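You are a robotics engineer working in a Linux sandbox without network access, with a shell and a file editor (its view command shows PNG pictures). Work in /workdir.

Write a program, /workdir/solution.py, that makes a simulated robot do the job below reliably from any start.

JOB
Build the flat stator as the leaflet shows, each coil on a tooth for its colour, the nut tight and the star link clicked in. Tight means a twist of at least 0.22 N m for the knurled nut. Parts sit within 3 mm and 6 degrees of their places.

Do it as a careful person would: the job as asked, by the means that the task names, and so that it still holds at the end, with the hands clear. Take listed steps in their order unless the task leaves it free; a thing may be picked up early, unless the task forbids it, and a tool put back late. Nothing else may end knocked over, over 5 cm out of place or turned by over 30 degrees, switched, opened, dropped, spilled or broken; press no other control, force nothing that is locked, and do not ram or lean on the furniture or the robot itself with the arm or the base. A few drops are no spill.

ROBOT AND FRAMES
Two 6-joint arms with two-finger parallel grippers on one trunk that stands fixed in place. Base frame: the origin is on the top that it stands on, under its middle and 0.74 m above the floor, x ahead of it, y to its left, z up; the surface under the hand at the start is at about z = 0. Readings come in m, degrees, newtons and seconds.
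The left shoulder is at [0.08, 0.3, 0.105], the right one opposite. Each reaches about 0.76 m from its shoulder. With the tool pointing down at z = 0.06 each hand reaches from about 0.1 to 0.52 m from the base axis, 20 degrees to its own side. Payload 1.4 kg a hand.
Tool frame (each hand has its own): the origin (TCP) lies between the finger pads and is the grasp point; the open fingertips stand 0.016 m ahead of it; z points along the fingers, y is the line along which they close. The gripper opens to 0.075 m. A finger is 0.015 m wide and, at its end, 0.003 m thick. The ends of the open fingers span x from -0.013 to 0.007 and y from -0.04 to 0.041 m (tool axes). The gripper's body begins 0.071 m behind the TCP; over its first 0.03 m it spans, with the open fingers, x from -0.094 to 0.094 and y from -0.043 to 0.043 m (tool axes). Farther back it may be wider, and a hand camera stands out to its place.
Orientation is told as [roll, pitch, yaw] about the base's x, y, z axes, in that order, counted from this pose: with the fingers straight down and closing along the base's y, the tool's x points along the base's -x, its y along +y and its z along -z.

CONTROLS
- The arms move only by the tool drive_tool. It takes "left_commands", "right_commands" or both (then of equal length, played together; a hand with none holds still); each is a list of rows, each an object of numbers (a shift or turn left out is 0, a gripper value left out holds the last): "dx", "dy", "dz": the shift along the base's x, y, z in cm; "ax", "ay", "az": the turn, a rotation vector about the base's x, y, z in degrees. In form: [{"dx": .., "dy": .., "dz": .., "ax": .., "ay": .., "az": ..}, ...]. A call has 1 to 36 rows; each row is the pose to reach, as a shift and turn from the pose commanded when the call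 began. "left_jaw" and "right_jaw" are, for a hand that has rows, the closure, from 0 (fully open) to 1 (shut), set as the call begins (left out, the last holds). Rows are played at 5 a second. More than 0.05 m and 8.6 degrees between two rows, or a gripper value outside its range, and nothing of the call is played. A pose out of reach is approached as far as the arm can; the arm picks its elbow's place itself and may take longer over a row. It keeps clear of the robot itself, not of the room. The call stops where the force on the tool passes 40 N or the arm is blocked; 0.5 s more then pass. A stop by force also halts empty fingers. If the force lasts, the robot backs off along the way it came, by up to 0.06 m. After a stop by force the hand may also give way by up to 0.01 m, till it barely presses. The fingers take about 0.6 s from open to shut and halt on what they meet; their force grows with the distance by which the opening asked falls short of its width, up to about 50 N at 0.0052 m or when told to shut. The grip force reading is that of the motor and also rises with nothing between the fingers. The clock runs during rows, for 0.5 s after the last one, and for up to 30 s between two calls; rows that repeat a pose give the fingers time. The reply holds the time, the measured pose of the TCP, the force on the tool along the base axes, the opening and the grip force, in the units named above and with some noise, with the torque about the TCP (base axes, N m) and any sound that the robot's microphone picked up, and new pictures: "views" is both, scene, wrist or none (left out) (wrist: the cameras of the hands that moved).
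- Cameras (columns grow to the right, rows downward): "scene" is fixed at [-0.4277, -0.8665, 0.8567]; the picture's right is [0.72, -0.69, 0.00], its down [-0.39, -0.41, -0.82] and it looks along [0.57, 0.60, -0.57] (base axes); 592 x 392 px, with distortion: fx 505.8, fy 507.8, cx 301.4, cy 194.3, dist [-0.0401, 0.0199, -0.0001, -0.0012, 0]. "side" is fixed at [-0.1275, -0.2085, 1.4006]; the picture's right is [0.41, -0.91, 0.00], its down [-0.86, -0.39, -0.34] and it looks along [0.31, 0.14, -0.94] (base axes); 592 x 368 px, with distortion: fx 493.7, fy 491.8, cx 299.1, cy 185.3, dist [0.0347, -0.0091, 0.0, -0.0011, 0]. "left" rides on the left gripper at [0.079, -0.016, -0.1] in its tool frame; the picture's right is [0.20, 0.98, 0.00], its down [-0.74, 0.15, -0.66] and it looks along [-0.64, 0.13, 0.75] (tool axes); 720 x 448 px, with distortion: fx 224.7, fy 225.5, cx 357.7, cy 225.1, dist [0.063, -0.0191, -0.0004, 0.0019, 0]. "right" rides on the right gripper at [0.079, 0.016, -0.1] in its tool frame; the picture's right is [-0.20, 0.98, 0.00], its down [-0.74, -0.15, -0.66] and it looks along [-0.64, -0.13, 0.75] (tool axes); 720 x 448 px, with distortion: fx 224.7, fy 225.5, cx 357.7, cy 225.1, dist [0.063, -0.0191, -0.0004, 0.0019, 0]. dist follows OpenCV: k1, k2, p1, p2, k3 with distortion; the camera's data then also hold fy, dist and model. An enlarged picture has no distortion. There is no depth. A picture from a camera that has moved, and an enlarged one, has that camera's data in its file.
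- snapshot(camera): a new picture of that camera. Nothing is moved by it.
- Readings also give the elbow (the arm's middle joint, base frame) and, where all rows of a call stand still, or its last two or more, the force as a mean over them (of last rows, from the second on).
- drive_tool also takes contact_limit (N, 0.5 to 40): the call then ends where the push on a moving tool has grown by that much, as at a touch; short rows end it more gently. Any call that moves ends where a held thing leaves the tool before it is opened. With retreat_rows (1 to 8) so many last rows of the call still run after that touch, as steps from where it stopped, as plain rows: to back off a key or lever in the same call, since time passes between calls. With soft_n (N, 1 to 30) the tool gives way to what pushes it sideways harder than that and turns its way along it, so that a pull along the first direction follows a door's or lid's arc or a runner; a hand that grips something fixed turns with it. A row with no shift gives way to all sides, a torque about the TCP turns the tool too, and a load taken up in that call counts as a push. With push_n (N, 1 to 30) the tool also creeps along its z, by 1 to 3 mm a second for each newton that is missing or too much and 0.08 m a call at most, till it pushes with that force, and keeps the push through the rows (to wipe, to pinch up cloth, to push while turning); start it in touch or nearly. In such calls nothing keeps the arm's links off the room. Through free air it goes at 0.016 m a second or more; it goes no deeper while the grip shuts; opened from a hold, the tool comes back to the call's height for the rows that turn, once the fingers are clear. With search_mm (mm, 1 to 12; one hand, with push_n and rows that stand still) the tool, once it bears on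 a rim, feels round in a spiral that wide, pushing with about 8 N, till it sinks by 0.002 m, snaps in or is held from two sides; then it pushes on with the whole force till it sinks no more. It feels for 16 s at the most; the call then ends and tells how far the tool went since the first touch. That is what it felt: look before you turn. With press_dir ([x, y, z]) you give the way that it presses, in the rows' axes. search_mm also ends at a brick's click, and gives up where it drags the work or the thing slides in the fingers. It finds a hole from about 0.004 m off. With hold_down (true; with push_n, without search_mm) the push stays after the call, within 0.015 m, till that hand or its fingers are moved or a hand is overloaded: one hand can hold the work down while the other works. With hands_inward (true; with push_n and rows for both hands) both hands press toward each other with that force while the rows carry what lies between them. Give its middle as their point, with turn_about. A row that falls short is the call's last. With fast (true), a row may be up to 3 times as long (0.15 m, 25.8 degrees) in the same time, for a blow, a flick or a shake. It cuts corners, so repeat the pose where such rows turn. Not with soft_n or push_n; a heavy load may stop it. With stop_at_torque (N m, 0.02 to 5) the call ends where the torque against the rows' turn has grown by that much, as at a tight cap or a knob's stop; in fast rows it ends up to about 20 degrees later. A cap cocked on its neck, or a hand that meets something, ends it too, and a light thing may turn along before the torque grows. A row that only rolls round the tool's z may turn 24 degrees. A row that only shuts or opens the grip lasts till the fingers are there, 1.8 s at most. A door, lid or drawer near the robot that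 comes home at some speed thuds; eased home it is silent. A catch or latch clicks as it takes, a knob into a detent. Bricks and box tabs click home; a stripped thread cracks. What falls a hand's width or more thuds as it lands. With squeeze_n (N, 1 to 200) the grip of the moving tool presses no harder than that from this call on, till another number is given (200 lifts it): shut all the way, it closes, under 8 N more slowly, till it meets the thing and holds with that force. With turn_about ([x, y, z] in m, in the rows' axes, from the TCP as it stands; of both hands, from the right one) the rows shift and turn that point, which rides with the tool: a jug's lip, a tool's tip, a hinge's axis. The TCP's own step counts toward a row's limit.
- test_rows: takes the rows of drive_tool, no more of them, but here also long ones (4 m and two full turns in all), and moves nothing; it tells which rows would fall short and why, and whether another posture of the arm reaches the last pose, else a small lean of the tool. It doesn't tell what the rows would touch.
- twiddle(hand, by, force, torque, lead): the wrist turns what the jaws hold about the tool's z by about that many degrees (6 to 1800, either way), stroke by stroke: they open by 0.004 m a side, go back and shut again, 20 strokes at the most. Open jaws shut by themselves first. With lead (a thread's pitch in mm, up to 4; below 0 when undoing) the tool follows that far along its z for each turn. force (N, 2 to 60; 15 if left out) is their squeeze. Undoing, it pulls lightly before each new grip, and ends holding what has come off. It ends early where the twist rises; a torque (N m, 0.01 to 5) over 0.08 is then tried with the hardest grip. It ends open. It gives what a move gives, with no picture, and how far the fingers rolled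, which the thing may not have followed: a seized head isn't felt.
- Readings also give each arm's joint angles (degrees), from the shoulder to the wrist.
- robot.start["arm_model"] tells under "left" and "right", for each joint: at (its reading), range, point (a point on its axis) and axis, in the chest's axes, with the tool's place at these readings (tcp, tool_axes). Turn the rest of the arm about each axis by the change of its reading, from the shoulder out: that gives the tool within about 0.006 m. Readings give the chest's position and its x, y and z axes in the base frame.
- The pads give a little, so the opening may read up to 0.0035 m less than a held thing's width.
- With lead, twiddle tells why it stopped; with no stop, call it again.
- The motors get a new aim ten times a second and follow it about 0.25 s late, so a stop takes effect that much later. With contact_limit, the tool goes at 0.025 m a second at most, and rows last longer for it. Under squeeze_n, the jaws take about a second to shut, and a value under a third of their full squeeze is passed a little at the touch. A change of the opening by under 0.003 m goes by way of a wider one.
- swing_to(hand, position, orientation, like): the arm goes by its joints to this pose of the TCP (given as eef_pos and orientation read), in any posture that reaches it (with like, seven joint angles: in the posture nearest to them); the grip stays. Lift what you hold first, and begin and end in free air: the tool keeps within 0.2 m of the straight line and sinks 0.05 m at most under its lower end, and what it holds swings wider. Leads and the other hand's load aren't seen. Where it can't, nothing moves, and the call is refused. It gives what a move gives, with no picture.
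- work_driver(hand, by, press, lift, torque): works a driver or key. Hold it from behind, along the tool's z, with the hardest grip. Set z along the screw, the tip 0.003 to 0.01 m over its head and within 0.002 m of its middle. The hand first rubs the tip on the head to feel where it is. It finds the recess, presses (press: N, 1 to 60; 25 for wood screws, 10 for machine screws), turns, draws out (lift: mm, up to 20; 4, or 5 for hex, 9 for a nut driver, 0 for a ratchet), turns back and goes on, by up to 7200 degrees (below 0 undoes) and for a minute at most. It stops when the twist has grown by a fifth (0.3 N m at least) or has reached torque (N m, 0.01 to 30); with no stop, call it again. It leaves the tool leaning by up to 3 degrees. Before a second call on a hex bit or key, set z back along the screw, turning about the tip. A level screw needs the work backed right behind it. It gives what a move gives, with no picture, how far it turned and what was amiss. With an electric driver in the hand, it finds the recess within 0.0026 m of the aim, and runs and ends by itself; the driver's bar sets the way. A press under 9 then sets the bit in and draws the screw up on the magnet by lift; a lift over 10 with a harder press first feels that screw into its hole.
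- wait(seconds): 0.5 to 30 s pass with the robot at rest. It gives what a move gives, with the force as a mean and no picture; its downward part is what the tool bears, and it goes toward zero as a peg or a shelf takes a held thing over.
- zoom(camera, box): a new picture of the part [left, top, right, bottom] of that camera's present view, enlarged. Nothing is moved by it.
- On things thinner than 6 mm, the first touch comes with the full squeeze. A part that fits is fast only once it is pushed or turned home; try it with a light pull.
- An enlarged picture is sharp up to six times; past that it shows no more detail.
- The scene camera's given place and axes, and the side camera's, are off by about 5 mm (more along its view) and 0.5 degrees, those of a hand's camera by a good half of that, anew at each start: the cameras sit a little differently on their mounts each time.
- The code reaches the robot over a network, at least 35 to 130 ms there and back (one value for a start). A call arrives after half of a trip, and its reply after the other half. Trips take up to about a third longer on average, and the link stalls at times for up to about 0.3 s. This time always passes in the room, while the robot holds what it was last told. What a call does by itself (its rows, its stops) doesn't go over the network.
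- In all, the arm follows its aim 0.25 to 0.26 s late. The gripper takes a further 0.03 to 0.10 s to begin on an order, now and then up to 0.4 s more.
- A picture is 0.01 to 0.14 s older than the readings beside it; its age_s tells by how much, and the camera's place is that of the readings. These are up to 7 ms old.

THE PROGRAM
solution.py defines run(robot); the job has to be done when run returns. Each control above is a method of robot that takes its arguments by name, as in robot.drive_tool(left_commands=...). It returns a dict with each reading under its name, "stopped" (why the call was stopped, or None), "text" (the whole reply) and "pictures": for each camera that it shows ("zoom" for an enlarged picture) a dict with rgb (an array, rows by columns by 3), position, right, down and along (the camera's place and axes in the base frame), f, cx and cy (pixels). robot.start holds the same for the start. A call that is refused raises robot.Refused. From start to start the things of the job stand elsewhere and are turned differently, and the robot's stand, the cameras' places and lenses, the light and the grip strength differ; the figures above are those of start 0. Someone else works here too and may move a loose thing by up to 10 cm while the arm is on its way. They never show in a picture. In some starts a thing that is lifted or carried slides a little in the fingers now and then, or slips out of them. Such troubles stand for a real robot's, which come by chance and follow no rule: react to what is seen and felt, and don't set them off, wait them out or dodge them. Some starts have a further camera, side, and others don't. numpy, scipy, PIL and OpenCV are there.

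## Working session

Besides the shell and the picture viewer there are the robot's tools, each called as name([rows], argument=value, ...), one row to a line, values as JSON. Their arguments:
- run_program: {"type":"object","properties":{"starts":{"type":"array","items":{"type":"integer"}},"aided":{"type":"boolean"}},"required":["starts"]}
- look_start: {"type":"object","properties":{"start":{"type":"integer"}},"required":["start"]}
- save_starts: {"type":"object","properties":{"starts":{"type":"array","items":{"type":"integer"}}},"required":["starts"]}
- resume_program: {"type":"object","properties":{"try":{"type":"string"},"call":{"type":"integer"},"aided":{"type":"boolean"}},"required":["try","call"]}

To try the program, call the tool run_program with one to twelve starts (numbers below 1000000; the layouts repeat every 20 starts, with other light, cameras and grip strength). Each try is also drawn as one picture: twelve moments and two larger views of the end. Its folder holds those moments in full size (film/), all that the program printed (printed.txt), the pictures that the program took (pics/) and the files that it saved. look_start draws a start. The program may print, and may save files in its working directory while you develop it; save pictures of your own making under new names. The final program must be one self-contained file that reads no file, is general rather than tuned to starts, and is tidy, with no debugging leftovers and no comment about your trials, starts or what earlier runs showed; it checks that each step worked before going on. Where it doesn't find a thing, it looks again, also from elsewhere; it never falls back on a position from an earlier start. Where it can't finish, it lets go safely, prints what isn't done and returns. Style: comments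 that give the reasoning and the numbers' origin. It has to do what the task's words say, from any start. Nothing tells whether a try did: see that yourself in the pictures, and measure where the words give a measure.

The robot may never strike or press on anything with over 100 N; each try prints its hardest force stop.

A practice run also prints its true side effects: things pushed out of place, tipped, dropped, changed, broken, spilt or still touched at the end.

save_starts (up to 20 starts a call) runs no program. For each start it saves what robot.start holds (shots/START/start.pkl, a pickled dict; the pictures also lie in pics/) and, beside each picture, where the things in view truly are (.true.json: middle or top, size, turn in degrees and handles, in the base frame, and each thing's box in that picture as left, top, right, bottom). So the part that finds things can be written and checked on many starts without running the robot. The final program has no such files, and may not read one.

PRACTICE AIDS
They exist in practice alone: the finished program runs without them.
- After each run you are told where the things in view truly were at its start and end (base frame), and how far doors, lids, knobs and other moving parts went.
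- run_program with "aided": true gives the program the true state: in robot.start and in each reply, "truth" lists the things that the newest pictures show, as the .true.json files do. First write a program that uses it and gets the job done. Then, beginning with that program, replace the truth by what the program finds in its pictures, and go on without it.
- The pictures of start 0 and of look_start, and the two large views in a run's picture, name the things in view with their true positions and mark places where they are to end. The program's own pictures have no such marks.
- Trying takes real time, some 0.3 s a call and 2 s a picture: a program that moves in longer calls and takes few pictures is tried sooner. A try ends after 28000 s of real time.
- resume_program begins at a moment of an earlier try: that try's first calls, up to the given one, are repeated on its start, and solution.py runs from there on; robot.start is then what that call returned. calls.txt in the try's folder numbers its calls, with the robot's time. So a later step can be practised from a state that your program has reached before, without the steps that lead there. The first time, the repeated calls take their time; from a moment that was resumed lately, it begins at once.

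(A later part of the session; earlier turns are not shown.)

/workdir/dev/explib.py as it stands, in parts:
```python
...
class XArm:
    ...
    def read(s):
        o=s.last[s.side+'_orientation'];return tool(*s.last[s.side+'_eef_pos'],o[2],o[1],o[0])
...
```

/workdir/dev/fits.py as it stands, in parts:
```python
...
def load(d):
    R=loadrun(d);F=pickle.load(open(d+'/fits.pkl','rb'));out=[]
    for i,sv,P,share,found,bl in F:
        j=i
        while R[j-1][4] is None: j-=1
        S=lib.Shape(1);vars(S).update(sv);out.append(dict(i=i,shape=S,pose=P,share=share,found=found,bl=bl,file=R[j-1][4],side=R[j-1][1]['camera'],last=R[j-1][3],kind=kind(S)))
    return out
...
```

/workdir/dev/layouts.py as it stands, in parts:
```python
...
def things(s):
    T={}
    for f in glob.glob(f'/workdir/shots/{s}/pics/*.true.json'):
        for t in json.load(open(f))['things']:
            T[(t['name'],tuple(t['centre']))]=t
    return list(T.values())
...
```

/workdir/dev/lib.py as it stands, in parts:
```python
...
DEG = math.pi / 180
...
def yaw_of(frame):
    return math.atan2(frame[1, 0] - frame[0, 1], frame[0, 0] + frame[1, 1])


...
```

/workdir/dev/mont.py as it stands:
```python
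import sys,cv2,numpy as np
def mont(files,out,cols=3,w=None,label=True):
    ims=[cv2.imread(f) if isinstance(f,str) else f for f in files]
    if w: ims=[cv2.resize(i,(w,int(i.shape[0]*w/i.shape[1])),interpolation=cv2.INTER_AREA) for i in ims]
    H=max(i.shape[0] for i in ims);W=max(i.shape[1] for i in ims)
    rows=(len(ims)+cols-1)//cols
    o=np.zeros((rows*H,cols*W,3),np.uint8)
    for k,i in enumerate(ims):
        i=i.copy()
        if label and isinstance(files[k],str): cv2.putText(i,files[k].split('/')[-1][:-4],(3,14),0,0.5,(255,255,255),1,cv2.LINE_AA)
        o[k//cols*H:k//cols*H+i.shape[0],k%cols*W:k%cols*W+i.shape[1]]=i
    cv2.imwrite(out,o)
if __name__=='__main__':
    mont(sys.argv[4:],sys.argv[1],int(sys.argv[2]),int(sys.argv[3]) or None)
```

```bash
cd /workdir && cat src/j_work.py src/k_nut.py src/l_job.py
```

```text
# ---------------------------------------------------------------- handling

SQUEEZE = 30        # N
TOUCH = 18          # N; the joints' friction alone shows as up to 15 N
JAW_PLAY = 0.012    # the jaws open this much wider than the part when they go down round it
Seat = collections.namedtuple("Seat", "pose entry")     # in the core's frame; how high over it the part first engages


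def make_seats():
    """Where the leaflet puts things: red on the tooth by the socket, then yellow and blue anticlockwise."""
    seats = {colour: [Seat(flat(0, 0, 0, tooth_angle(tooth)) @ flat(0.05, 0, 0.014), 0.0233) for tooth in range(i, 9, 3)]
             for i, colour in enumerate(("red", "yellow", "blue"))}
    seats["disc"] = [Seat(flat(0, 0, 0.034, yaw * DEG), 0.0245) for yaw in range(0, 360, 20)]
    seats["nut"] = [Seat(flat(0, 0, 0.049, yaw * DEG), 0.0095) for yaw in range(0, 360, 20)]
    seats["link"] = [Seat(flat(-0.0911, 0, 0.0206), 0.0067)]
    return seats


SEATS = make_seats()


class Handler:
    """Picks parts up and puts them down, guided by what the hand's camera sees."""

    def __init__(self, bench, eyes):
        self.bench, self.eyes = bench, eyes

    def approach(self, part, arm, grip):
        """Bring the open hand over a part. False if there is no way there and down that the robot allows."""
        self.bench.park(self.bench.other(arm))
        if abs(arm.width - grip.width - JAW_PLAY) > 0.0015:
            arm.jaws(grip.width + JAW_PLAY)
        stops = self.bench.route(arm, arm.posture(raised(part.pose @ grip.tool, LIFT)))
        if stops is None or not arm.may_pass(stops + [arm.posture(part.pose @ grip.tool)]):
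            return False
        arm.travel(stops)
        return True

    def pick(self, part, arm, grip):
        bench = self.bench
        doubt = spread(7, 4, 1.5, 6)
        for _ in range(3):
            seen = self.eyes.see_part(arm, part, part.pose, doubt)
            if seen is None:
                bench.lose(part)
                raise Setback(f"the {part.kind.name} is not where it was")
            trace("pick", part.kind.name, arm.side, grip.pitch, mmdeg(gap(part.pose, seen)))
            part.pose, doubt = self.turned_like(part, level(seen), part.pose), spread(2, 3, 1.5, 3)
            miss = gap(arm.tool, raised(part.pose @ grip.tool, LIFT))
            if norm(miss[:2]) < 0.0025 and norm(miss[3:]) < 3 * DEG:
                break
            arm.glide(raised(part.pose @ grip.tool, LIFT))
        if not arm.glide(part.pose @ grip.tool, contact_limit=TOUCH):
            raise Setback(f"the fingers can't get down to the {part.kind.name}")
        trace(" down", mmdeg(gap(part.pose @ grip.tool, arm.tool)), arm.force)
        arm.jaws(0, squeeze_n=SQUEEZE)
        trace(" shut", arm.width / MM, arm.force)
        if abs(arm.width - grip.width + 0.001) > 0.003:
            raise Setback(f"the fingers missed the {part.kind.name}")
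        arm.load, arm.held = part, inv(grip.tool)
        arm.rise(LIFT)
        self.see_load(arm)
        trace(" held", arm.width / MM, mmdeg(gap(inv(grip.tool), arm.held)))

    @staticmethod
    def turned_like(part, frame, model):
        """A round part has no turn of its own, so it is given the one that suits."""
        return frame @ flat(0, 0, 0, yaw_of(inv(frame) @ model)) if part.kind.round else frame

    def see_load(self, arm):
        """Measure how the part sits in the fingers; it may have slid."""
        part, guess = arm.load, arm.tool @ arm.held
        for doubt in (spread(1.6, 1.6, 4, 4), spread(5, 5, 12, 6)):
            seen = self.eyes.see_part(arm, part, guess, doubt) if arm.width > EMPTY else None
            if seen is not None:
                if norm(gap(guess, seen)[:3]) > 0.0025: trace(" SLID", mmdeg(gap(arm.held, inv(arm.tool) @ seen)))
                arm.held = inv(arm.tool) @ self.turned_like(part, seen, guess)
                return
        raise Setback(f"the {part.kind.name} has slipped")

    def see_core(self, arm):
        for doubt in (spread(3, 3, 0.5, 0.5), spread(7, 7, 1.5, 1.5)):
            core = self.eyes.see_core(arm, doubt)
            if core is not None:
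                return core
        raise Setback("the core can't be made out")

    def off_seat(self, arm, seat):
        """The seat as the arm sees it now, and how the held part lies from it."""
        core = self.see_core(arm)
        self.see_load(arm)
        held = arm.tool @ arm.held
        goal = self.turned_like(arm.load, core @ seat.pose, held)
        return goal, own_gap(goal, held)

    def line_up(self, arm, seat, height):
        """Bring the held part to this height over its seat, and return the seat's pose.

        Each move ends some 0.7 mm off at random, so small errors are only partly made good.
        """
        for attempt in range(14):
            goal, off = self.off_seat(arm, seat)
            trace(" line", mmdeg(off), arm.force)
            if (norm(off[:2]) < 0.0008 + 0.0001 * attempt and abs(off[2] - height) < 0.002
                    and norm(off[3:]) < 1.5 * DEG):
                return goal
            tool = raised(goal, height) @ inv(arm.held)
            miss = gap(arm.tool, tool)
            arm.glide(tool if norm(miss[:3]) > 0.004 else moved(arm.aim, 0.6 * miss), 0.004, contact_limit=TOUCH)
        raise Setback(f"the {arm.load.kind.name} won't line up")

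    def let_go(self, arm, play=0.006):
        arm.load.pose = arm.tool @ arm.held
        arm.jaws(arm.width + play)
        arm.load = None

    def set_down(self, arm, spot):
        part = arm.load
        self.bench.reach(arm, raised(spot, LIFT) @ inv(arm.held))
        with contextlib.suppress(Setback):
            self.see_load(arm)
        arm.glide(raised(spot, 0.005) @ inv(arm.held), contact_limit=TOUCH)
        arm.glide(raised(spot, -0.002) @ inv(arm.held), 0.002, contact_limit=TOUCH)
        trace(" set", mmdeg(gap(spot, arm.tool @ arm.held)), arm.force)
        self.let_go(arm, JAW_PLAY)
        part.pose = level(part.pose)
        arm.rise(LIFT)

    def enter(self, arm, seat, depth):
        """Start the held part on to its seat, this deep. If it catches on the edge, it is lifted and aimed anew."""
        self.bench.reach(arm, raised(self.bench.core @ seat.pose, seat.entry + 0.012) @ inv(arm.held))
        for _ in range(6):
            goal = self.line_up(arm, seat, seat.entry + 0.003)
            arm.rise(seat.entry - depth - self.height(arm, goal), 0.0015)
            trace(" enter", mmdeg(own_gap(goal, arm.tool @ arm.held)), arm.force)
            if self.height(arm, goal) < seat.entry - depth / 2:
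                return goal
            arm.rise(depth + 0.003)
        raise Setback(f"the {arm.load.kind.name} won't go on")

    @staticmethod
    def height(arm, goal):
        return (arm.tool @ arm.held)[2, 3] - goal[2, 3]

    def slip_on(self, arm, seat):
        goal = self.enter(arm, seat, 0.007)
        arm.rise(-0.001 - self.height(arm, goal), 0.004, contact_limit=TOUCH)
        trace(" home", mmdeg(own_gap(goal, arm.tool @ arm.held)), arm.force)
        self.leave(arm, seat)

    def click_in(self, arm, seat):
        """The arm gives by a millimetre for each 3 N, so aiming 5 mm too deep pushes with about 15 N."""
        arm.sounds = ""
        goal = self.enter(arm, seat, 0.005)
        arm.rise(-0.005 - self.height(arm, goal), 0.0015)
        trace(" push", mmdeg(own_gap(goal, arm.tool @ arm.held)), arm.force, arm.sounds)
        if "snap" not in arm.sounds and "click" not in arm.sounds:
            if arm.rise(0.018, 0.002, contact_limit=TOUCH + 8):
                raise Setback(f"the {arm.load.kind.name} did not click in")
            arm.rise(-0.005 - self.height(arm, goal), 0.0015)       # it held against a pull, so it is fast
        arm.glide(raised(arm.tool, -0.001))
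        self.leave(arm, seat)

    def leave(self, arm, seat):
        """Let go, draw back and make sure that the part sits."""
        part = arm.load
        self.let_go(arm)
        arm.rise(0.036, 0.006)
        goal = self.see_core(arm) @ seat.pose
        seen = self.eyes.see_part(arm, part, goal, spread(0.5, 2, 2, 2))
        off = None if seen is None else own_gap(goal, seen)
        trace(" seated", None if off is None else mmdeg(off))
        if off is None or norm(off[:3]) > 0.0025 or norm(off[3:5]) > 4 * DEG:
            raise Setback(f"the {part.kind.name} does not sit")
        part.seat, part.pose = seat, self.bench.core @ seat.pose
        self.eyes.calibrate()

    def free_hand(self, arm):
        """After a setback: draw up from wherever the hand is, and put down what it still holds."""
        bench = self.bench
        if arm.load is not None and arm.width < EMPTY:
            arm.load.pose = arm.tool @ arm.held
            bench.lose(arm.load)
            arm.load = None
        if bench.space(arm, floor=0.024).clearance(arm.joints, arm.balls()) < 0:
            if arm.load is None:
                arm.jaws(arm.width + 0.006)
            arm.rise(LIFT, contact_limit=TOUCH)
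        if arm.load is not None:
            self.set_down(arm, bench.resting_place(arm))


# ----------------------------------------------------------------- the nut

THREAD = 0.00175        # the stud is an M12
TIGHT = 0.42            # N m beyond the wrist's friction; about twice what is asked, as the reading is rough
NUT_SEAT, NUT_GRIP = SEATS["nut"][0], KINDS["nut"].seat_grips[0]


class NutTurner:
    """Runs the nut down stroke by stroke.

    The wrist's last joint lies 44 mm beside the fingers, so a plain roll would
    wobble with that joint's offset. These strokes go round the stud as it is seen.
    """

    def __init__(self, bench, eyes, handler):
        self.bench, self.eyes, self.handler = bench, eyes, handler
        self.nut = None

    def stroke(self, arm, height=NUT_SEAT.entry, through=None):
        """The yaws between which this arm can turn the nut farthest, clockwise; if given, by way of one yaw."""
        centre, space = (self.bench.core @ NUT_SEAT.pose)[:3, 3] + UP * height, self.bench.space(arm, self.nut, parked=True)
        outward, hand = centre - ARM_FOOT[arm.side], hand_balls(arm.side, round((NUT_GRIP.width + JAW_PLAY) / MM))

        def clear(yaw):
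            joints = arm.posture(flat(*centre, yaw) @ NUT_GRIP.tool, 2 * DEG)
            return joints is not None and space.clearance(joints, hand) > 0

        yaws = math.atan2(outward[1], outward[0]) - np.radians(np.arange(-115, 116, 5))
        runs = [list(run) for free, run in itertools.groupby(yaws, clear) if free]
        best = max(runs, key=lambda run: (through is not None and run[-1] < through < run[0], len(run)), default=[0.0])
        return best[0], best[-1]

    def able_arms(self):
        lengths = {arm: np.subtract(*self.stroke(arm)) for arm in self.bench.arms}
        return [arm for arm in lengths if lengths[arm] >= 0.7 * max(lengths.values())]

    @staticmethod
    def yaw_near(arm, stroke):
        middle = np.mean(stroke)
        return middle + wrap(yaw_of(arm.tool @ inv(NUT_GRIP.tool)) - middle)

    @staticmethod
    def turn(arm, centre, angle, pace=8, lead=THREAD, **options):
        """Clockwise round an upright axis, `pace` degrees a row, going down with the thread."""
        axis, start = flat(*centre), arm.aim
        angles = np.linspace(0, angle, int(abs(angle) / (pace * DEG)) + 2)[1:]
        return arm.follow([axis @ flat(0, 0, -lead * a / (2 * math.pi), -a) @ inv(axis) @ start for a in angles], **options)

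    def start(self, arm):
        """Set the held nut on the stud, and turn it into the thread under a light push before letting go."""
        handler, stroke = self.handler, self.stroke(arm)
        arm.held = handler.turned_like(arm.load, arm.held, inv(NUT_GRIP.tool))
        above = raised(flat(*(self.bench.core @ NUT_SEAT.pose)[:3, 3], stroke[0]), NUT_SEAT.entry + 0.012)
        self.bench.reach(arm, above @ inv(arm.held))
        goal = handler.line_up(arm, NUT_SEAT, NUT_SEAT.entry + 0.003)
        arm.rise(NUT_SEAT.entry - 0.002 - handler.height(arm, goal), 0.0015)
        if not self.turn(arm, goal[:3, 3], self.yaw_near(arm, stroke) - stroke[1], stop_at_torque=0.3):
            self.turn(arm, goal[:3, 3], self.yaw_near(arm, stroke) - stroke[0])
            raise Setback("the nut jams at the start of the thread")
        _, off = handler.off_seat(arm, NUT_SEAT)
        trace(" started", mmdeg(off), arm.force)
        if norm(off[:2]) > 0.002 or off[2] > NUT_SEAT.entry + 0.001:
            raise Setback("the nut has missed the thread")
        self.nut = arm.load
        handler.let_go(arm, JAW_PLAY)
        self.nut.seat = NUT_SEAT._replace(pose=raised(NUT_SEAT.pose, off[2]))

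    def see_nut(self, arm):
        """The middle of the nut's underside, and how far it still has to go."""
        nut, core = self.nut, self.handler.see_core(arm)
        seen = self.eyes.see_part(arm, nut, core @ nut.seat.pose, spread(0.6, 3, 1, 1))
        if seen is None:
            raise Setback("the nut can't be made out")
        nut.seat = nut.seat._replace(pose=flat(0, 0, (inv(core) @ seen)[2, 3]))
        nut.pose = core @ nut.seat.pose
        return nut.pose[:3, 3], nut.seat.pose[2, 3] - NUT_SEAT.pose[2, 3]

    def tighten(self):
        arm = min(self.able_arms(), key=lambda arm: norm(gap(arm.tool, self.nut.pose)[:3]))
        stroke, centre = self.stroke(arm), self.nut.pose[:3, 3]
        if norm((arm.tool @ inv(NUT_GRIP.tool))[:3, 3] - centre) > 0.01:
            arm.jaws(NUT_GRIP.width + JAW_PLAY)
            self.bench.reach(arm, raised(flat(*centre, stroke[0]), 0.016) @ NUT_GRIP.tool)
            centre, _ = self.see_nut(arm)
            arm.glide(flat(*centre, stroke[0]) @ NUT_GRIP.tool, contact_limit=TOUCH)
        for _ in range(int(9 * 2 * math.pi / max(stroke[0] - stroke[1], 1.0))):     # it needs a good five turns
            self.turn(arm, centre, self.yaw_near(arm, stroke) - stroke[0], lead=0)
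            friction = abs(arm.torque[2])
            centre, left = self.see_nut(arm)
            arm.glide(flat(*centre, stroke[0]) @ NUT_GRIP.tool)
            # Within its last turn it is gripped hard and turned slowly, since a stop takes effect 0.25 s late.
            nearly = left < THREAD
            arm.jaws(0, squeeze_n=200 if nearly else 20)
            free = self.turn(arm, centre, stroke[0] - stroke[1], 3 if nearly else 8, stop_at_torque=0.2)
            trace(" stroke", left / MM, free, (stroke[0] - self.yaw_near(arm, stroke)) / DEG, friction, arm.torque[2], arm.width / MM)
            tight = not free and left < 0.003 and self.pull_tight(arm, centre, friction)
            arm.jaws(NUT_GRIP.width + JAW_PLAY)
            if tight:
                self.turn(arm, centre, self.yaw_near(arm, stroke) - stroke[0], lead=0)      # the wrist can rise best from here
                arm.rise(0.025)
                return
            stroke = self.stroke(arm, left, np.mean(stroke))
        raise Setback("the nut won't come tight")

    def pull_tight(self, arm, centre, friction):
        """The wrist winds up by 0.15 N m a degree, so the twist is raised in steps of one degree."""
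        arm.jaws(0, squeeze_n=200)
        for _ in range(15):
            if arm.room(arm.joints) < 3 * DEG:
                break
            self.turn(arm, centre, 1 * DEG)
            trace("  twist", arm.torque[2], mmdeg(gap(arm.tool, arm.aim))[5])
            if arm.torque[2] > TIGHT + friction:
                return True
        return False


# ------------------------------------------------------------------ the job

ORDER = ["red"] * 3 + ["yellow"] * 3 + ["blue"] * 3 + ["disc", "nut", "link"]       # the leaflet's steps


class Job:
    def __init__(self, robot):
        self.bench = Bench([Arm(robot, "left"), Arm(robot, "right")])
        self.eyes = Eyes(robot, self.bench)
        self.survey, self.handler = Survey(self.bench, self.eyes), Handler(self.bench, self.eyes)
        self.turner = NutTurner(self.bench, self.eyes, self.handler)

    def all_known(self, names=KINDS):
        return all(sum(part.kind is KINDS[name] for part in self.bench.parts) >= ORDER.count(name) for name in names)

    def recover(self):
        for arm in self.bench.arms:
            self.handler.free_hand(arm)
        while self.bench.missing:
            self.survey.search(self.bench.missing.pop().pose[:3, 3] * [1, 1, 0], self.all_known)

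    def persist(self, step):
        """Do a step; after a setback, put things straight and begin it anew."""
        for attempt in range(6):
            try:
                if attempt:
                    self.recover()
                step()
                return True
            except Setback as setback:
                trace("SETBACK", setback)
                print(f"Setback: {setback}.")
        return False

    def fetch(self, name, arms):
        """Take up a part of this kind in a grip that suits a free seat, if need be by setting it down in between."""
        bench = self.bench
        if not self.all_known([name]):
            self.survey.sweep(lambda: self.all_known([name]))
        seats = [seat for seat in SEATS[name] if all(part.seat is not seat for part in bench.parts)]
        for _ in range(4):
            loose = [part for part in bench.parts if part.kind is KINDS[name] and not part.seat]
            move, part = self.approach(loose, seats, arms)
            part.tried.append(move)
            self.handler.pick(part, move.arm, move.grip)
            part.barred.clear()
            if move.seat:
                return move
            self.handler.set_down(move.arm, move.spot)
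            part.tried.pop()
        raise Setback(f"no grip on the {KINDS[name].name} suits its place")

    def approach(self, parts, seats, arms):
        """Take a hand to the part that is easiest to bring to one of the seats."""
        moves = {part: self.bench.plan(part, seats, arms) for part in parts}
        while any(moves.values()):
            part = min(filter(moves.get, parts), key=lambda part: moves[part].cost)
            if self.handler.approach(part, moves[part].arm, moves[part].grip):
                return moves[part], part
            trace("NOTE barred", part.pose[:2, 3] / MM, moves[part].arm.side, moves[part].cost)
            part.barred.append(moves[part])
            moves[part] = self.bench.plan(part, seats, arms)
        raise Setback("the next part is out of sight or out of reach")

    def build_in(self, name):
        if name == "nut":
            self.turner.start(self.fetch(name, self.turner.able_arms()).arm)
            return
        move = self.fetch(name, self.bench.arms)
        if name == "link":
            self.handler.click_in(move.arm, move.seat)
        else:
            self.handler.slip_on(move.arm, move.seat)

    def look_round(self):
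        self.survey.find_core()
        self.survey.sweep(lambda: self.all_known() and self.bench.leaflet is not None)

    def steps(self):
        yield "finding the parts", self.look_round
        for name in ORDER:
            yield "the " + KINDS[name].name, functools.partial(self.build_in, name)
            if name == "nut":
                yield "tightening the nut", self.turner.tighten

    def hands_away(self):
        for arm in self.bench.arms:
            self.handler.free_hand(arm)
        for arm in self.bench.arms:
            self.bench.park(arm)


def run(robot):
    job = Job(robot)
    steps = list(job.steps())
    while steps and job.persist(steps[0][1]):
        steps.pop(0)
        trace_state(job)
    if job.bench.core is not None:
        job.persist(job.hands_away)
    print("Not done: " + ", ".join(name for name, _ in steps) + "." if steps else "The stator is built.")
```

```bash
cd /workdir; ls dev exp; cat dev/devlib.py dev/mk.sh dev/mkres.sh dev/why.py dev/found.py; ls runs | tail -30
```

```text
dev:
a.png
a1.png
a2.png
a3.png
ba.py
body.pkl
cal0.py
cal1.py
cal2.py
core0.py
core1.py
core2.py
core_views.pkl
core_views3.pkl
devlib.py
ed.py
evalcore.py
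evalfit.py
explib.py
fing.py
fits.py
found.py
h.txt
harvest.py
k0.py
layouts.py
lib.py
lib012.py
m.png
m2.png
m_scene0.png
m_scene1.png
m_side0.png
m_side1.png
matches.pkl
mk.sh
mklib.sh
mkres.sh
mont.py
p0.txt
p1.txt
part_views.pkl
parts0.py
parts1.py
plan0.py
replay.py
stiff.py
t.py
util.py
why.py

exp:
e1.py
e10.py
e11.py
e2.py
e3.py
e4.py
e5.py
e6.py
e7.py
e8.py
e9.py

import pickle as _pk, time as _tm
np.set_printoptions(precision=1,suppress=True,linewidth=200)
_L=None
class _Log:
    def __init__(s,robot):
        s._r=robot; s.start=robot.start; s.Refused=robot.Refused; s.calls=[('start',{},s._strip(robot.start))]; s.fits=[]; s.lines=[]; s.states={}
    def _strip(s,r):
        o=dict(r); o['pictures']={c:{k:v for k,v in p.items() if k!='rgb'} for c,p in r.get('pictures',{}).items()}; return o
    def __getattr__(s,name):
        def f(**kw):
            try: r=getattr(s._r,name)(**kw)
            except s.Refused as e:
                s.calls.append((name,kw,{'refused':str(e)})); trace('REFUSED',e); raise
            s.calls.append((name,kw,s._strip(r))); return r
        return f
def _fmt(v):
    if isinstance(v,(float,np.floating)): return f'{v:.2f}'
    if isinstance(v,list): return ' '.join(map(_fmt,v))
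    return str(v)
def mmdeg(g): return np.asarray(g)/np.repeat([MM,DEG],3)
def trace(*a):
    if _L: _L.lines.append(f'{len(_L.calls)-1} '+' '.join(map(_fmt,a)))
def trace_fit(shape,fit,blockers):
    if _L: _L.fits.append((len(_L.calls)-1,vars(shape),fit.pose.copy(),fit.share,fit.found,[b.astype(np.float32) for b in blockers]))
_main=run
def run(robot):
    global _L
    _L=_Log(robot);t=_tm.time();c=_tm.process_time()
    try: _main(_L)
    finally:
        _pk.dump(_L.calls,open('log.pkl','wb'));_pk.dump(_L.fits,open('fits.pkl','wb'));open('trace.txt','w').write('\n'.join(_L.lines)+'\n')
        print(f'calls {len(_L.calls)} wall {_tm.time()-t:.0f} cpu {_tm.process_time()-c:.0f}')
import io as _io, base64 as _b64, zlib as _z
def _named():
    d={k:v for k,v in globals().items() if isinstance(v,type) and v.__module__==__name__}
    d.update({('K',k):v for k,v in KINDS.items()});d.update({('S',k,i):s for k,v in SEATS.items() for i,s in enumerate(v)});d['robot']=_L
    return d
def trace_state(job):
    N={id(v):k for k,v in _named().items()}
    class P(_pk.Pickler):
        def persistent_id(s,o):
            if isinstance(o,np.ndarray) and o.dtype==np.uint8 and o.ndim==3: return ('Z',o.shape)
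            return N.get(id(o))
    f=_io.BytesIO();P(f).dump(job);_L.states[len(_L.calls)-1]=_b64.b64encode(_z.compress(f.getvalue()));_pk.dump(_L.states,open('states.pkl','wb'));trace('STATE')
    if len(_L.states)==1:
        B=job.bench;_pk.dump(dict(core=B.core,leaflet=B.leaflet,parts=[(p.kind.name,p.pose) for p in B.parts]),open('found.pkl','wb'))
def load_state(b):
    N=_named()
    class U(_pk.Unpickler):
        def persistent_load(s,k): return np.zeros(k[1],np.uint8) if k[0]=='Z' else N[k]
    return U(_io.BytesIO(_z.decompress(_b64.b64decode(b)))).load()
#!/bin/bash
# development build: sources + optional experiment + logging
cd /workdir; cat src/[a-y]_*.py $@ dev/devlib.py > solution.py; python3 -m py_compile solution.py; dev/mklib.sh
#!/bin/bash
# mkres.sh RUN CALL exp/file.py : build for resume_program; the experiment calls load_state(STATE)
cd /workdir; python3 -c "
import pickle;print('STATE=',pickle.load(open('runs/$1/states.pkl','rb'))[$2])" > /tmp/state.py; dev/mk.sh /tmp/state.py $3
"""why.py NNN[_startS] [lines before]: setbacks, stops and sounds of a run"""
from util import *;import re
n=int(sys.argv[2]) if len(sys.argv)>2 else 1
for d in sorted(glob.glob(f'/workdir/runs/{sys.argv[1]}'+('' if '_' in sys.argv[1] else '_*')),key=lambda d:int(d.split('start')[1])):
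    if not os.path.exists(d+'/log.pkl'): continue
    C=pickle.load(open(d+'/log.pkl','rb'));T=open(d+'/trace.txt').read().splitlines();E=[]
    for i,(name,kw,r) in enumerate(C):
        x=[l for l in r.get('text','').splitlines() if not re.match(r'(t:|left_|right_|chest|.*joints allow|picture|.*\.png)',l)] if name not in('zoom','snapshot','start') and 'every row' not in r.get('text','') else []
        if r.get('stopped') or x or 'refused' in r:
            s='left' if 'left_commands' in kw or kw.get('hand')=='left' else 'right'
            E.append((i,0,f"{i}   <{s} {r.get(s+'_eef_pos')} w{r.get(s+'_width')} {r.get('stopped') or ''} {r.get('refused','')} {' '.join(x)}"[:260]))
    keep=set()
    for k,l in enumerate(T):
        if 'SETBACK' in l: keep|=set(range(max(0,k-n),k+1))
        if 'SLID' in l or 'NOTE' in l: keep.add(k)
    E+=[(int(T[k].split()[0]),k+1,T[k][:150]) for k in keep]
    print('==',d[14:],len(C),'calls')
    for e in sorted(E): print(e[2])
from util import *;from lib import *;from layouts import things
for d in sorted(glob.glob(f'/workdir/runs/{sys.argv[1]}*')):
    if not os.path.exists(d+'/found.pkl'): print(d,'none');continue
    F=pickle.load(open(d+'/found.pkl','rb'));o=[]
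    for t in things(int(d.split('start')[1])%20):
        c=np.array(t['centre'][:2]);n=t['name']
        if n=='stator core': o.insert(0,f"core{((F['core'][:2,3]-c-[.013,0])/MM).round(1)}")
        elif n=='leaflet': o.insert(0,'leaf'+(str(mmdeg(gap(flat(*c,0,t['yaw']*DEG+math.pi/2)@flat(-.0965,0),F['leaflet']))[[0,1,5]].round()) if F['leaflet'] is not None else 'NONE'))
        elif n!='work gloves':
            e=min([(norm(p[:2,3]-c)/MM,wrap(yaw_of(p)-t['yaw']*DEG-(n=='star link')*math.pi/2)/DEG) for k,p in F['parts'] if n in k]+[(99,0)])
            o.append(f'{e[0]:.0f}'+(f'/{e[1]:.0f}' if n in('coil','star link') else '') if e[0]<20 else f'MISS {n}{c}')
    print(d[14:],len(F['parts']),*o)
006_start22
007_start2
008_start2
009_start2
010_start16
010_start2
011_start2
012_start0
012_start1
012_start2
012_start3
012_start4
012_start5
012_start6
012_start7
013_start2
014_start2
015_start2
016_start2
017_start2
018_start2
019_start2
020_start10
020_start11
020_start12
020_start13
020_start17
020_start6
020_start8
020_start9
```

```bash
cd /workdir/dev && python3 - <<'E'
s=open('why.py').read()
s=s.replace("""r'(t:|left_|right_|chest|.*joints allow|picture|.*\\.png)'""","""r'(t:|left_|right_|chest|.*joints allow|picture|.*\\.png|.*stops so far)'""")
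s=s.replace("if name not in('zoom','snapshot','start')","if name not in('zoom','snapshot','start','test_rows')")
s=s.replace("        if r.get('stopped') or x or 'refused' in r:","        if 'stop_at_torque' in kw: continue\n        if r.get('stopped') or x or 'refused' in r:")
s=s.replace("[:260]","[:200]")
open('why.py','w').write(s)
E
python3 why.py 020 | cut -c1-200 | head -120; python3 found.py 020; cat util.py; cat layouts.py; cat fits.py; cat plan0.py
```

```text
== 020_start6 530 calls
128 NOTE barred [130.4 207.8] left 16.96
130 NOTE barred [130.4 207.8] right 19.10
131 NOTE barred [130.4 207.8] left 22.48
132 NOTE barred [130.4 207.8] left 25.52
133 NOTE barred [130.4 207.8] right 25.04
134 NOTE barred [130.4 207.8] right 26.28
236  SLID [ 0.4 -0.3  4.   0.5  0.9  0. ]
314 NOTE barred [150.  357.3] left 11.15
523   <right [0.2177, 0.0553, 0.0515] w0.0192   heard: snap
== 020_start8 310 calls
308 STATE
308 SETBACK the next part is out of sight or out of reach
308 SETBACK the next part is out of sight or out of reach
308 SETBACK the next part is out of sight or out of reach
308 SETBACK the next part is out of sight or out of reach
308 SETBACK the next part is out of sight or out of reach
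308 SETBACK the next part is out of sight or out of reach
== 020_start9 521 calls
133  SLID [-2.5  3.8 -2.4 -8.9 -0.2  5.4]
135  SLID [-1.6 -0.1  2.3  1.2 -2.  -0.3]
297 pick blue coil right 20 [-1.7 -1.9  2.6 -0.4  0.1  0.4]
298   <right [0.1322, -0.2168, 0.038] w0.0463   right hand out of reach, approached as far as the arm can: row 4 (row 4: the arm would meet the robot's body; short by 0.009 m and 0.0 degrees)
298 SETBACK the fingers can't get down to the blue coil
300   <right [0.1322, -0.2162, 0.0385] w0.0522 stopped in row 2 (right hand): the arm was blocked (arm near the robot's body); the commanded pose is now the measured one  stopped in row 2 (right hand)
302 NOTE barred [ 132.6 -221.7] right 17.86
303 NOTE barred [ 132.6 -221.7] right 23.04
306 pick blue coil right 20 [ 0.   0.4  0.4 -0.3 -0.  -0.1]
307   <right [0.1333, -0.2155, 0.0334] w0.0462   right hand out of reach, approached as far as the arm can: row 5 (row 5: the arm would meet the robot's body; short by 0.005 m and 0.0 degrees)
307 SETBACK the fingers can't get down to the blue coil
309   <right [0.1332, -0.2154, 0.0394] w0.0525 stopped in row 3 (right hand): the arm was blocked (arm near the robot's body); the commanded pose is now the measured one  right hand out of reach, appr
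514   <right [0.2742, -0.1017, 0.0474] w0.019   heard: snap
== 020_start10 524 calls
192  SLID [ 0.7  0.1  2.6 -0.1  2.2 -0.3]
337  SLID [-2.1  0.2  1.5 -0.5  0.5  0.5]
341  SLID [ 2.   0.1 -2.4 -1.7  0.9  0.6]
341  line [-4.9 -1.  39.2  1.9  1.  -0. ] [-3.   2.6 -0.6]
345 SETBACK the clamp disc has slipped
347  SLID [-2.1 -0.1  2.4  1.7 -0.9 -0.3]
506  SLID [-3.3  0.9  0.2 -0.2  0.6 -0.5]
517   <right [0.2155, 0.0544, 0.0538] w0.0252   heard: snap
== 020_start11 885 calls
89  shut 33.30 [1.4 0.3 1.3]
90   <right [0.4618, -0.37, 0.0641] w0.0 stopped in row 5 (right hand): the held thing left the tool; the commanded pose is now the measured one  stopped in row 5 (right hand): the held thing left the
90 SETBACK the red coil has slipped
103  SLID [-1.2  0.1  2.3  0.2  0.8  0.2]
129  SLID [-1.5  0.1 -2.   0.4 -0.6  0.1]
206  held 33.50 [-1.4  0.1  1.4  0.2  0.2 -0.1]
207   <right [0.3916, -0.1966, 0.0891] w0.0 stopped in row 9 (right hand): the held thing left the tool; the commanded pose is now the measured one  stopped in row 9 (right hand): the held thing left 
207 SETBACK the right arm was stopped on its way
447 STATE
518 SETBACK the next part is out of sight or out of reach
593 SETBACK the next part is out of sight or out of reach
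665 SETBACK the next part is out of sight or out of reach
738 SETBACK the next part is out of sight or out of reach
812 SETBACK the next part is out of sight or out of reach
883 SETBACK the next part is out of sight or out of reach
== 020_start12 648 calls
162  SLID [ 0.6 -0.9  2.8 -0.8  0.5 -0.1]
338  SLID [ 0.6 -0.8  2.4 -1.4 -1.  -0.2]
612  enter [-0.5 -1.3  4.8 -0.1  0.1 -0. ] [ 0.1 -0.1  1.8]
613 SETBACK the star link won't go on
641   <right [0.2761, -0.0089, 0.0466] w0.0192   heard: snap
== 020_start13 504 calls
497   <right [0.2753, -0.1054, 0.0488] w0.025   heard: snap
== 020_start17 623 calls
128  SLID [ 0.2 -0.2  3.1  0.4  0.2 -0.2]
313 STATE
363 SETBACK the next part is out of sight or out of reach
415 SETBACK the next part is out of sight or out of reach
468 SETBACK the next part is out of sight or out of reach
519 SETBACK the next part is out of sight or out of reach
570 SETBACK the next part is out of sight or out of reach
621 SETBACK the next part is out of sight or out of reach
020_start10 12 core[ 3.8 -4. ] leaf[10. -3. -0.] 4/-0 1/0 6/-1 2/0 6/-0 6/-0 6/-0 4/-0 6/0 MISS clamp disc[0.38 0.32] 5 5/-1
020_start11 12 leaf[  8. -30.  -3.] core[  4.5 -17. ] MISS coil[ 0.49 -0.09] MISS coil[ 0.45 -0.3 ] 14/-4 MISS coil[ 0.46 -0.37] 19/-3 6/-4 18/-3 19/-3 MISS coil[ 0.23 -0.46] MISS clamp disc[0.41 0.26] 17 9/-3
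020_start12 13 leaf[13. -2.  0.] core[ 7.  -1.6] 5/1 5/1 7/0 8/1 7/-0 8/-0 6/-0 6/0 7/0 13 8 10/-0
020_start13 12 leaf[18.  5.  0.] core[11.4  3.8] 12/1 11/1 11/1 15/0 5/0 15/1 11/1 11/0 16/0 11 16 14/0
020_start17 13 leaf[ 7. 14.  2.] core[-0.8 10.8] 14/2 5/2 14/1 5/2 16/2 10/2 9/2 MISS coil[0.34 0.17] 15/1 14 16 15/1
020_start6 12 leaf[11. -9. -1.] core[ 4.9 -7.5] 10/-1 4/-0 9/-1 12/-1 10/-1 12/-1 6/-1 9/-1 8/-1 11 6 8/-2
020_start8 12 core[-1.9 -6.1] leaf[  2. -14.  -1.] 10/-1 6/-2 4/-2 10/-1 6/-1 3/-1 7/-1 5/-1 9/-112 8 14 9/-2
020_start9 12 leaf[ 12. -12.  -0.] core[ 2.  -5.8] 3/-1 11/-1 7/-2 12/-2 6/-1 2/-1 3/-1 8/-1 7/-2 14 9 9/-2
import json,glob,pickle,cv2,numpy as np,os,sys
from mont import mont
np.set_printoptions(precision=2,suppress=True,linewidth=170)
def loadpic(f):
    p=json.load(open(f[:-4]+'.json'))
    p={k:(np.array(v) if isinstance(v,list) else v) for k,v in p.items()}
    p['rgb']=cv2.imread(f)[:,:,::-1].copy();p['file']=f
    return p
def loadrun(d):
    """list of (call name, kwargs, reply, last readings, picture file)"""
    C=pickle.load(open(d+'/log.pkl','rb'));F=sorted([f for f in glob.glob(d+'/pics/*.png') if not os.path.basename(f).startswith('000_')],key=lambda f:int(os.path.basename(f).split('_')[0]))
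    out=[];last=C[0][2];k=max(0,len(F)-sum(len(r.get('pictures',{})) for _,_,r in C[1:]))
    for n,kw,r in C[1:]:
        if 'right_eef_pos' in r: last=r
        f=None
        if r.get('pictures'): f=F[k];k+=len(r['pictures'])
        out.append((n,kw,r,last,f))
    return out
def pj(p,X):
    d=np.asarray(X)-p['position'];z=d@p['along']
    return np.stack([p['cx']+p['f']*(d@p['right'])/z,p['cy']+p['f']*(d@p['down'])/z],-1)
def rect(p,O,U,V,ur,vr,s,grid=10,gain=1.6):
    """picture laid on the plane O+uU+vV; ranges in mm, s px per mm, v upward"""
    u=np.arange(ur[0],ur[1],1/s);v=np.arange(vr[1],vr[0],-1/s);uu,vv=np.meshgrid(u,v)
    m=pj(p,np.array(O)+uu[...,None]*1e-3*np.array(U)+vv[...,None]*1e-3*np.array(V)).astype(np.float32)
    im=np.clip(cv2.remap(p['rgb'][:,:,::-1],m[...,0]-.5,m[...,1]-.5,cv2.INTER_CUBIC)*float(gain),0,255).astype(np.uint8);o=im.copy()
    for a in range(-1000,1000,grid):
        x=int(round((a-ur[0])*s));y=int(round((vr[1]-a)*s))
        cv2.line(o,(x,0),(x,5000),(255,255,0),1);cv2.line(o,(0,y),(5000,y),(255,255,0),1)
    im=cv2.addWeighted(im,.8,o,.2,0)
    for a in range(-1000,1000,grid*2):
        x=int(round((a-ur[0])*s));y=int(round((vr[1]-a)*s))
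        cv2.putText(im,str(a),(x-8,12),0,.4,(255,255,255));cv2.putText(im,str(a),(0,y+4),0,.4,(255,255,255))
    return im
def draw(pic,items,scale=1,gain=1.3,im=None):
    import lib
    if im is None: im=cv2.resize(np.clip(pic.rgb[:,:,::-1]*gain,0,255).astype(np.uint8),None,fx=scale,fy=scale,interpolation=cv2.INTER_CUBIC)
    for shape,frame,bl in items:
        rows=shape.rows[lib.edges_in_view(pic,shape,frame,bl)]
        if not len(rows): continue
        px,n,_=lib.edge_geometry(pic,rows,frame);o,s=lib.nearest_edges(pic,px,n,rows[:,12:],2)
        for p,a,b in zip(px,o,s):
            cv2.circle(im,tuple(int(v) for v in np.round(((p+.5)*scale-.5)*16)),14,(0,255,0) if b>0 and abs(a)<1 else (255,0,255),-1,cv2.LINE_AA,4)
    return im
def cam_nom(side):
    import lib
    s=1 if side=='right' else -1
    r=np.array([-0.2028*s,0.9792,0]);a=np.array([-0.6432,-0.1332*s,0.754]);a/=lib.norm(a);r-=a*(a@r);r/=lib.norm(r)
    return lib.pose((0.0785,0.0163*s,-0.1005),np.array([r,np.cross(a,r),a]).T)
def readpose(L,s):
    import lib
    return lib.pose(L[s+'_eef_pos'],lib.Rotation.from_euler('xyz',L[s+'_orientation'],degrees=True).as_matrix()@lib.TOOL_DOWN)
def commands(R):
    import lib
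    cmd={};out=[]
    for n,kw,r,last,f in R:
        if n=='swing_to': cmd[kw['hand']]=readpose({'a_eef_pos':kw['position'],'a_orientation':kw['orientation']},'a')
        if n=='drive_tool':
            for s in cmd:
                if s+'_commands' in kw:
                    w=kw[s+'_commands'][-1];cmd[s]=lib.moved(cmd[s],np.array([w.get(k,0) for k in ('dx','dy','dz','ax','ay','az')])*[.01,.01,.01,lib.DEG,lib.DEG,lib.DEG])
        out.append(dict(cmd))
    return out
def plot(panels,out,cols=3,w=420,h=220):
    ims=[]
    for title,series in panels:
        im=np.full((h,w,3),255,np.uint8);X=np.concatenate([s[0] for s in series]);Y=np.concatenate([s[1] for s in series])
        x0,x1,y0,y1=X.min(),X.max()+1e-9,Y.min(),Y.max()+1e-9
        for k,s in enumerate(series):
            col=[(200,0,0),(0,0,220),(0,150,0),(0,140,220),(160,0,160),(0,0,0)][k%6]
            P=np.c_[40+(np.array(s[0])-x0)/(x1-x0)*(w-50),h-20-(np.array(s[1])-y0)/(y1-y0)*(h-40)].astype(int)
            for p in P: cv2.circle(im,tuple(int(v) for v in p),2,col,-1)
            if len(s)>2: cv2.polylines(im,[P.astype(np.int32)],False,col,1)
        for t,p in ((title,(60,12)),(f'{y1:.2f}',(0,24)),(f'{y0:.2f}',(0,h-20)),(f'{x0:.2f}',(35,h-4)),(f'{x1:.2f}',(w-50,h-4))): cv2.putText(im,t,p,0,.4,(0,0,0))
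        ims.append(im)
    mont(ims,out,cols)
def track(d):
    """(call number, side, kwargs, command, reply) of each drive"""
    import lib
    d=glob.glob('/workdir/runs/'+d)[0];C=pickle.load(open(d+'/log.pkl','rb'));cmd={s:readpose(C[0][2],s) for s in('left','right')};out=[]
    for i,(n,kw,r) in enumerate(C):
        for s in cmd:
            if n=='drive_tool' and s+'_commands' in kw and 'refused' not in r:
                w=kw[s+'_commands'][-1];cmd[s]=lib.moved(cmd[s],np.array([w.get(k,0) for k in ('dx','dy','dz','ax','ay','az')])*[.01,.01,.01,lib.DEG,lib.DEG,lib.DEG])
                out.append((i,s,kw,cmd[s],r))
                if r['stopped']: cmd[s]=readpose(r,s)
    return out
import json,glob,numpy as np,cv2,os
def things(s):
    T={}
    for f in glob.glob(f'/workdir/shots/{s}/pics/*.true.json'):
        for t in json.load(open(f))['things']:
            T[(t['name'],tuple(t['centre']))]=t
    return list(T.values())
if __name__=='__main__':
  for s in range(20):
    T=things(s)
    print('---',s,len(T), json.load(open(f'/workdir/shots/{s}/pics/000_scene.json'))['position'],json.load(open(f'/workdir/shots/{s}/pics/000_side.json'))['position'])
    print('  coils',[ (t['centre'][0],t['centre'][1]) for t in T if t['name']=='coil'], set(tuple(t['size']) for t in T if t['name']=='coil'))
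    for t in T:
        if t['name']!='coil': print('  ',t['name'],t['centre'],t['size'],t['yaw'])
"""fits.py RUN [list | call numbers...] : draw the fits of a try"""
from util import *;import lib
def load(d):
    R=loadrun(d);F=pickle.load(open(d+'/fits.pkl','rb'));out=[]
    for i,sv,P,share,found,bl in F:
        j=i
        while R[j-1][4] is None: j-=1
        S=lib.Shape(1);vars(S).update(sv);out.append(dict(i=i,shape=S,pose=P,share=share,found=found,bl=bl,file=R[j-1][4],side=R[j-1][1]['camera'],last=R[j-1][3],kind=kind(S)))
    return out
def kind(S):
    n=set(S.names)
    if 'rim' in n: return 'core'
    if 'finger' in n: return 'finger'
    if 'flange' in n: return min(lib.COIL_KEYS,key=lambda c:lib.norm(S.rows[0,12:15]-lib.COIL_KEYS[c]))
    return 'disc' if 'hub' in n else 'link' if 'stripe' in n else 'nut'
if __name__=='__main__':
    F=load(glob.glob('/workdir/runs/'+sys.argv[1])[0])
    if len(sys.argv)==2: print(' '.join(f"{f['i']}:{f['kind'][:3]}{f['share']:.2f}/{f['found']}" for f in F))
    else:
        ims=[]
        for i in map(int,sys.argv[2:]):
            G=[f for f in F if f['i']==i];im=draw(lib.Picture(loadpic(G[0]['file'])),[(f['shape'],f['pose'],f['bl']) for f in G])
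            cv2.putText(im,f"{i} "+' '.join(f"{f['kind']} {f['share']:.2f}" for f in G),(5,22),0,.8,(255,255,255),2);ims.append(im)
        n=len(ims);mont(ims,'/workdir/dev/m.png',2 if n in(2,4) else min(n,3),720 if n<3 else 600 if n==4 else 480)
from util import *;from lib import *;from layouts import things
import time
class Fake:
    start=pickle.load(open('../shots/0/start.pkl','rb'))
def put(arm,q): arm.angles=q;arm.reading=forward(arm.side,q)
LEN=[]
def trav(s,stops,width=None): LEN.append(len(stops));put(s,stops[-1])
Arm.travel=trav
def seat(T,e): return SimpleNamespace(pose=T,entry=e)
for s in map(int,sys.argv[1:]):
    t0=time.time();rng=np.random.default_rng(s);B=Bench([Arm(Fake,'left'),Arm(Fake,'right')]);cols=list(rng.permutation(list(COIL_KEYS)*3));LEN.clear()
    for t in things(s%20):
        c=t['centre'];n=t['name'];y=t['yaw']*DEG+(rng.uniform(0,7) if s>=20 else 0)
        if n=='stator core': B.core=flat(c[0]+.013,c[1])
        elif n=='leaflet': B.leaflet=flat(c[0],c[1],0,t['yaw']*DEG+math.pi/2)@flat(-.0965,0)
        elif n!='work gloves': B.parts.append(Part(KINDS[cols.pop() if n=='coil' else n.split()[1]],flat(c[0],c[1],0,y)))
    out=[]
    for i,k in enumerate(KINDS):
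        if i<3: seats=[seat(flat(0,0,0,tooth_angle(j))@flat(.05,0,.0165),.021) for j in range(i,9,3)]
        elif k=='link': seats=[seat(flat(-.091,0,.0206),.007)]
        else: seats=[seat(flat(0,0,.0365 if k=='disc' else .0515,y*DEG),.022 if k=='disc' else .007) for y in range(0,360,20)]
        todo=[p for p in B.parts if p.kind is KINDS[k]];n=0
        while todo and n<10:
            n+=1;M=[(B.plan(p,seats,B.arms),p) for p in todo];M=[m for m in M if m[0]]
            if not M: out.append(f'NOPLAN {k} {[p.pose[:2,3] for p in todo]}');break
            m,p=min(M,key=lambda m:m[0].cost);a=m.arm
            try:
                B.reach(a,raised(p.pose@m.grip.tool,LIFT),m.grip.width+.012);a.width=m.grip.width;a.load=p;a.held=inv(m.grip.tool)
                F=B.core@m.seat.pose if m.seat else m.spot
                B.reach(a,raised(F@m.grip.tool,m.seat.entry+.012 if m.seat else LIFT))
            except Setback as e: out.append(f'FAIL {e} {p.pose[:2,3]} {a.load is not None}');F=B.core@m.seat.pose if m.seat else m.spot
            p.pose=F;a.load=None
            if m.seat: todo.remove(p);seats=[x for x in seats if x is not m.seat]
            out.append((a.side[0].upper() if m.seat else a.side[0]+'>')+(f'({m.grip.pitch},{m.grip.width*1000:.0f})' if abs(m.grip.pitch)>20 or not m.grip.square else '')+f'{m.cost:.0f}')
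    print(s,' '.join(out),f'{time.time()-t0:.0f}s',np.bincount(LEN)[2:],flush=True)
```

```bash
cd /workdir/dev && python3 - <<'E'
from util import *;from lib import *;from layouts import things
for s in (12,17):
    F=pickle.load(open(f'/workdir/runs/020_start{s}/found.pkl','rb'))
    print(s)
    for k,p in F['parts']: print('  ',k,(p[:3,3]*1000).round(),round(yaw_of(p)/DEG))
    print([(t['name'],t['centre']) for t in things(s)])
E
python3 fits.py 020_start17 | cut -c1-1500
```

```text
12
   red coil [ 406. -203.    0.] -33
   red coil [166. 221.   0.] 163
   red coil [252. 374.   0.] 109
   blue coil [ 490. -237.    0.] -10
   blue coil [ 327. -160.    0.] 70
   blue coil [164.  47.   0.] 27
   yellow coil [383. 133.   0.] 116
   yellow coil [419. 222.   0.] 94
   star link [ 309. -430.    0.] 2
   clamp disc [348. 350.   0.] 1
   knurled nut [ 321. -320.    0.] 0
   yellow coil [  92. -109.    0.] 100
   knurled nut [ 317. -303.    0.] 0
[('coil', [0.161, 0.221, 0.01]), ('coil', [0.087, -0.107, 0.01]), ('coil', [0.157, 0.048, 0.01]), ('coil', [0.398, -0.202, 0.01]), ('coil', [0.376, 0.134, 0.01]), ('coil', [0.319, -0.159, 0.01]), ('coil', [0.246, 0.373, 0.01]), ('coil', [0.413, 0.222, 0.01]), ('coil', [0.483, -0.237, 0.01]), ('clamp disc', [0.346, 0.362, 0.008]), ('knurled nut', [0.314, -0.316, 0.007]), ('star link', [0.3, -0.425, 0.012]), ('work gloves', [0.624, 0.448, 0.013]), ('stator core', [0.355, 0.0, 0.031]), ('leaflet', [0.632, 0.0, 0.133])]
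17
   red coil [200. 228.   0.] 16
   red coil [301. 298.   0.] 120
   blue coil [ 414. -247.    0.] -65
   blue coil [ 297. -144.    0.] 172
   blue coil [226. 329.   0.] -120
   star link [ 472. -154.    0.] -88
   yellow coil [170. -38.   0.] 128
   yellow coil [443. 233.   0.] 137
   knurled nut [491.  89.   0.] 0
   knurled nut [345. 189.   0.] 0
   clamp disc [426. 330.   0.] 1
   red coil [ 175. -210.    0.] 167
   clamp disc [421. 322.   0.] 1
[('coil', [0.311, 0.288, 0.01]), ('coil', [0.169, -0.043, 0.01]), ('coil', [0.237, 0.321, 0.01]), ('coil', [0.17, -0.212, 0.01]), ('coil', [0.45, 0.218, 0.01]), ('coil', [0.291, -0.152, 0.01]), ('coil', [0.207, 0.222, 0.01]), ('coil', [0.345, 0.17, 0.01]), ('coil', [0.404, -0.259, 0.01]), ('clamp disc', [0.439, 0.324, 0.008]), ('knurled nut', [0.493, 0.073, 0.007]), ('star link', [0.465, -0.168, 0.012]), ('work gloves', [0.624, 0.448, 0.013]), ('stator core', [0.355, 0.0, 0.031]), ('leaflet', [0.632, 0.0, 0.133])]Traceback (most recent call last):
  File "/workdir/dev/fits.py", line 17, in <module>
    F=load(glob.glob('/workdir/runs/'+sys.argv[1])[0])
  File "/workdir/dev/fits.py", line 8, in load
    S=lib.Shape(1);vars(S).update(sv);out.append(dict(i=i,shape=S,pose=P,share=share,found=found,bl=bl,file=R[j-1][4],side=R[j-1][1]['camera'],last=R[j-1][3],kind=kind(S)))
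                                                                                                                                                                   ~~~~^^^
  File "/workdir/dev/fits.py", line 14, in kind
    if 'flange' in n: return min(lib.COIL_KEYS,key=lambda c:lib.norm(S.rows[0,12:15]-lib.COIL_KEYS[c]))
                             ~~~^^^^^^^^^^^^^^^^^^^^^^^^^^^^^^^^^^^^^^^^^^^^^^^^^^^^^^^^^^^^^^^^^^^^^^^
  File "/workdir/dev/fits.py", line 14, in <lambda>
    if 'flange' in n: return min(lib.COIL_KEYS,key=lambda c:lib.norm(S.rows[0,12:15]-lib.COIL_KEYS[c]))
                                                                     ~~~~~~~~~~~~~~~^~~~~~~~~~~~~~~~~
ValueError: operands could not be broadcast together with shapes (3,) (4,) 
```

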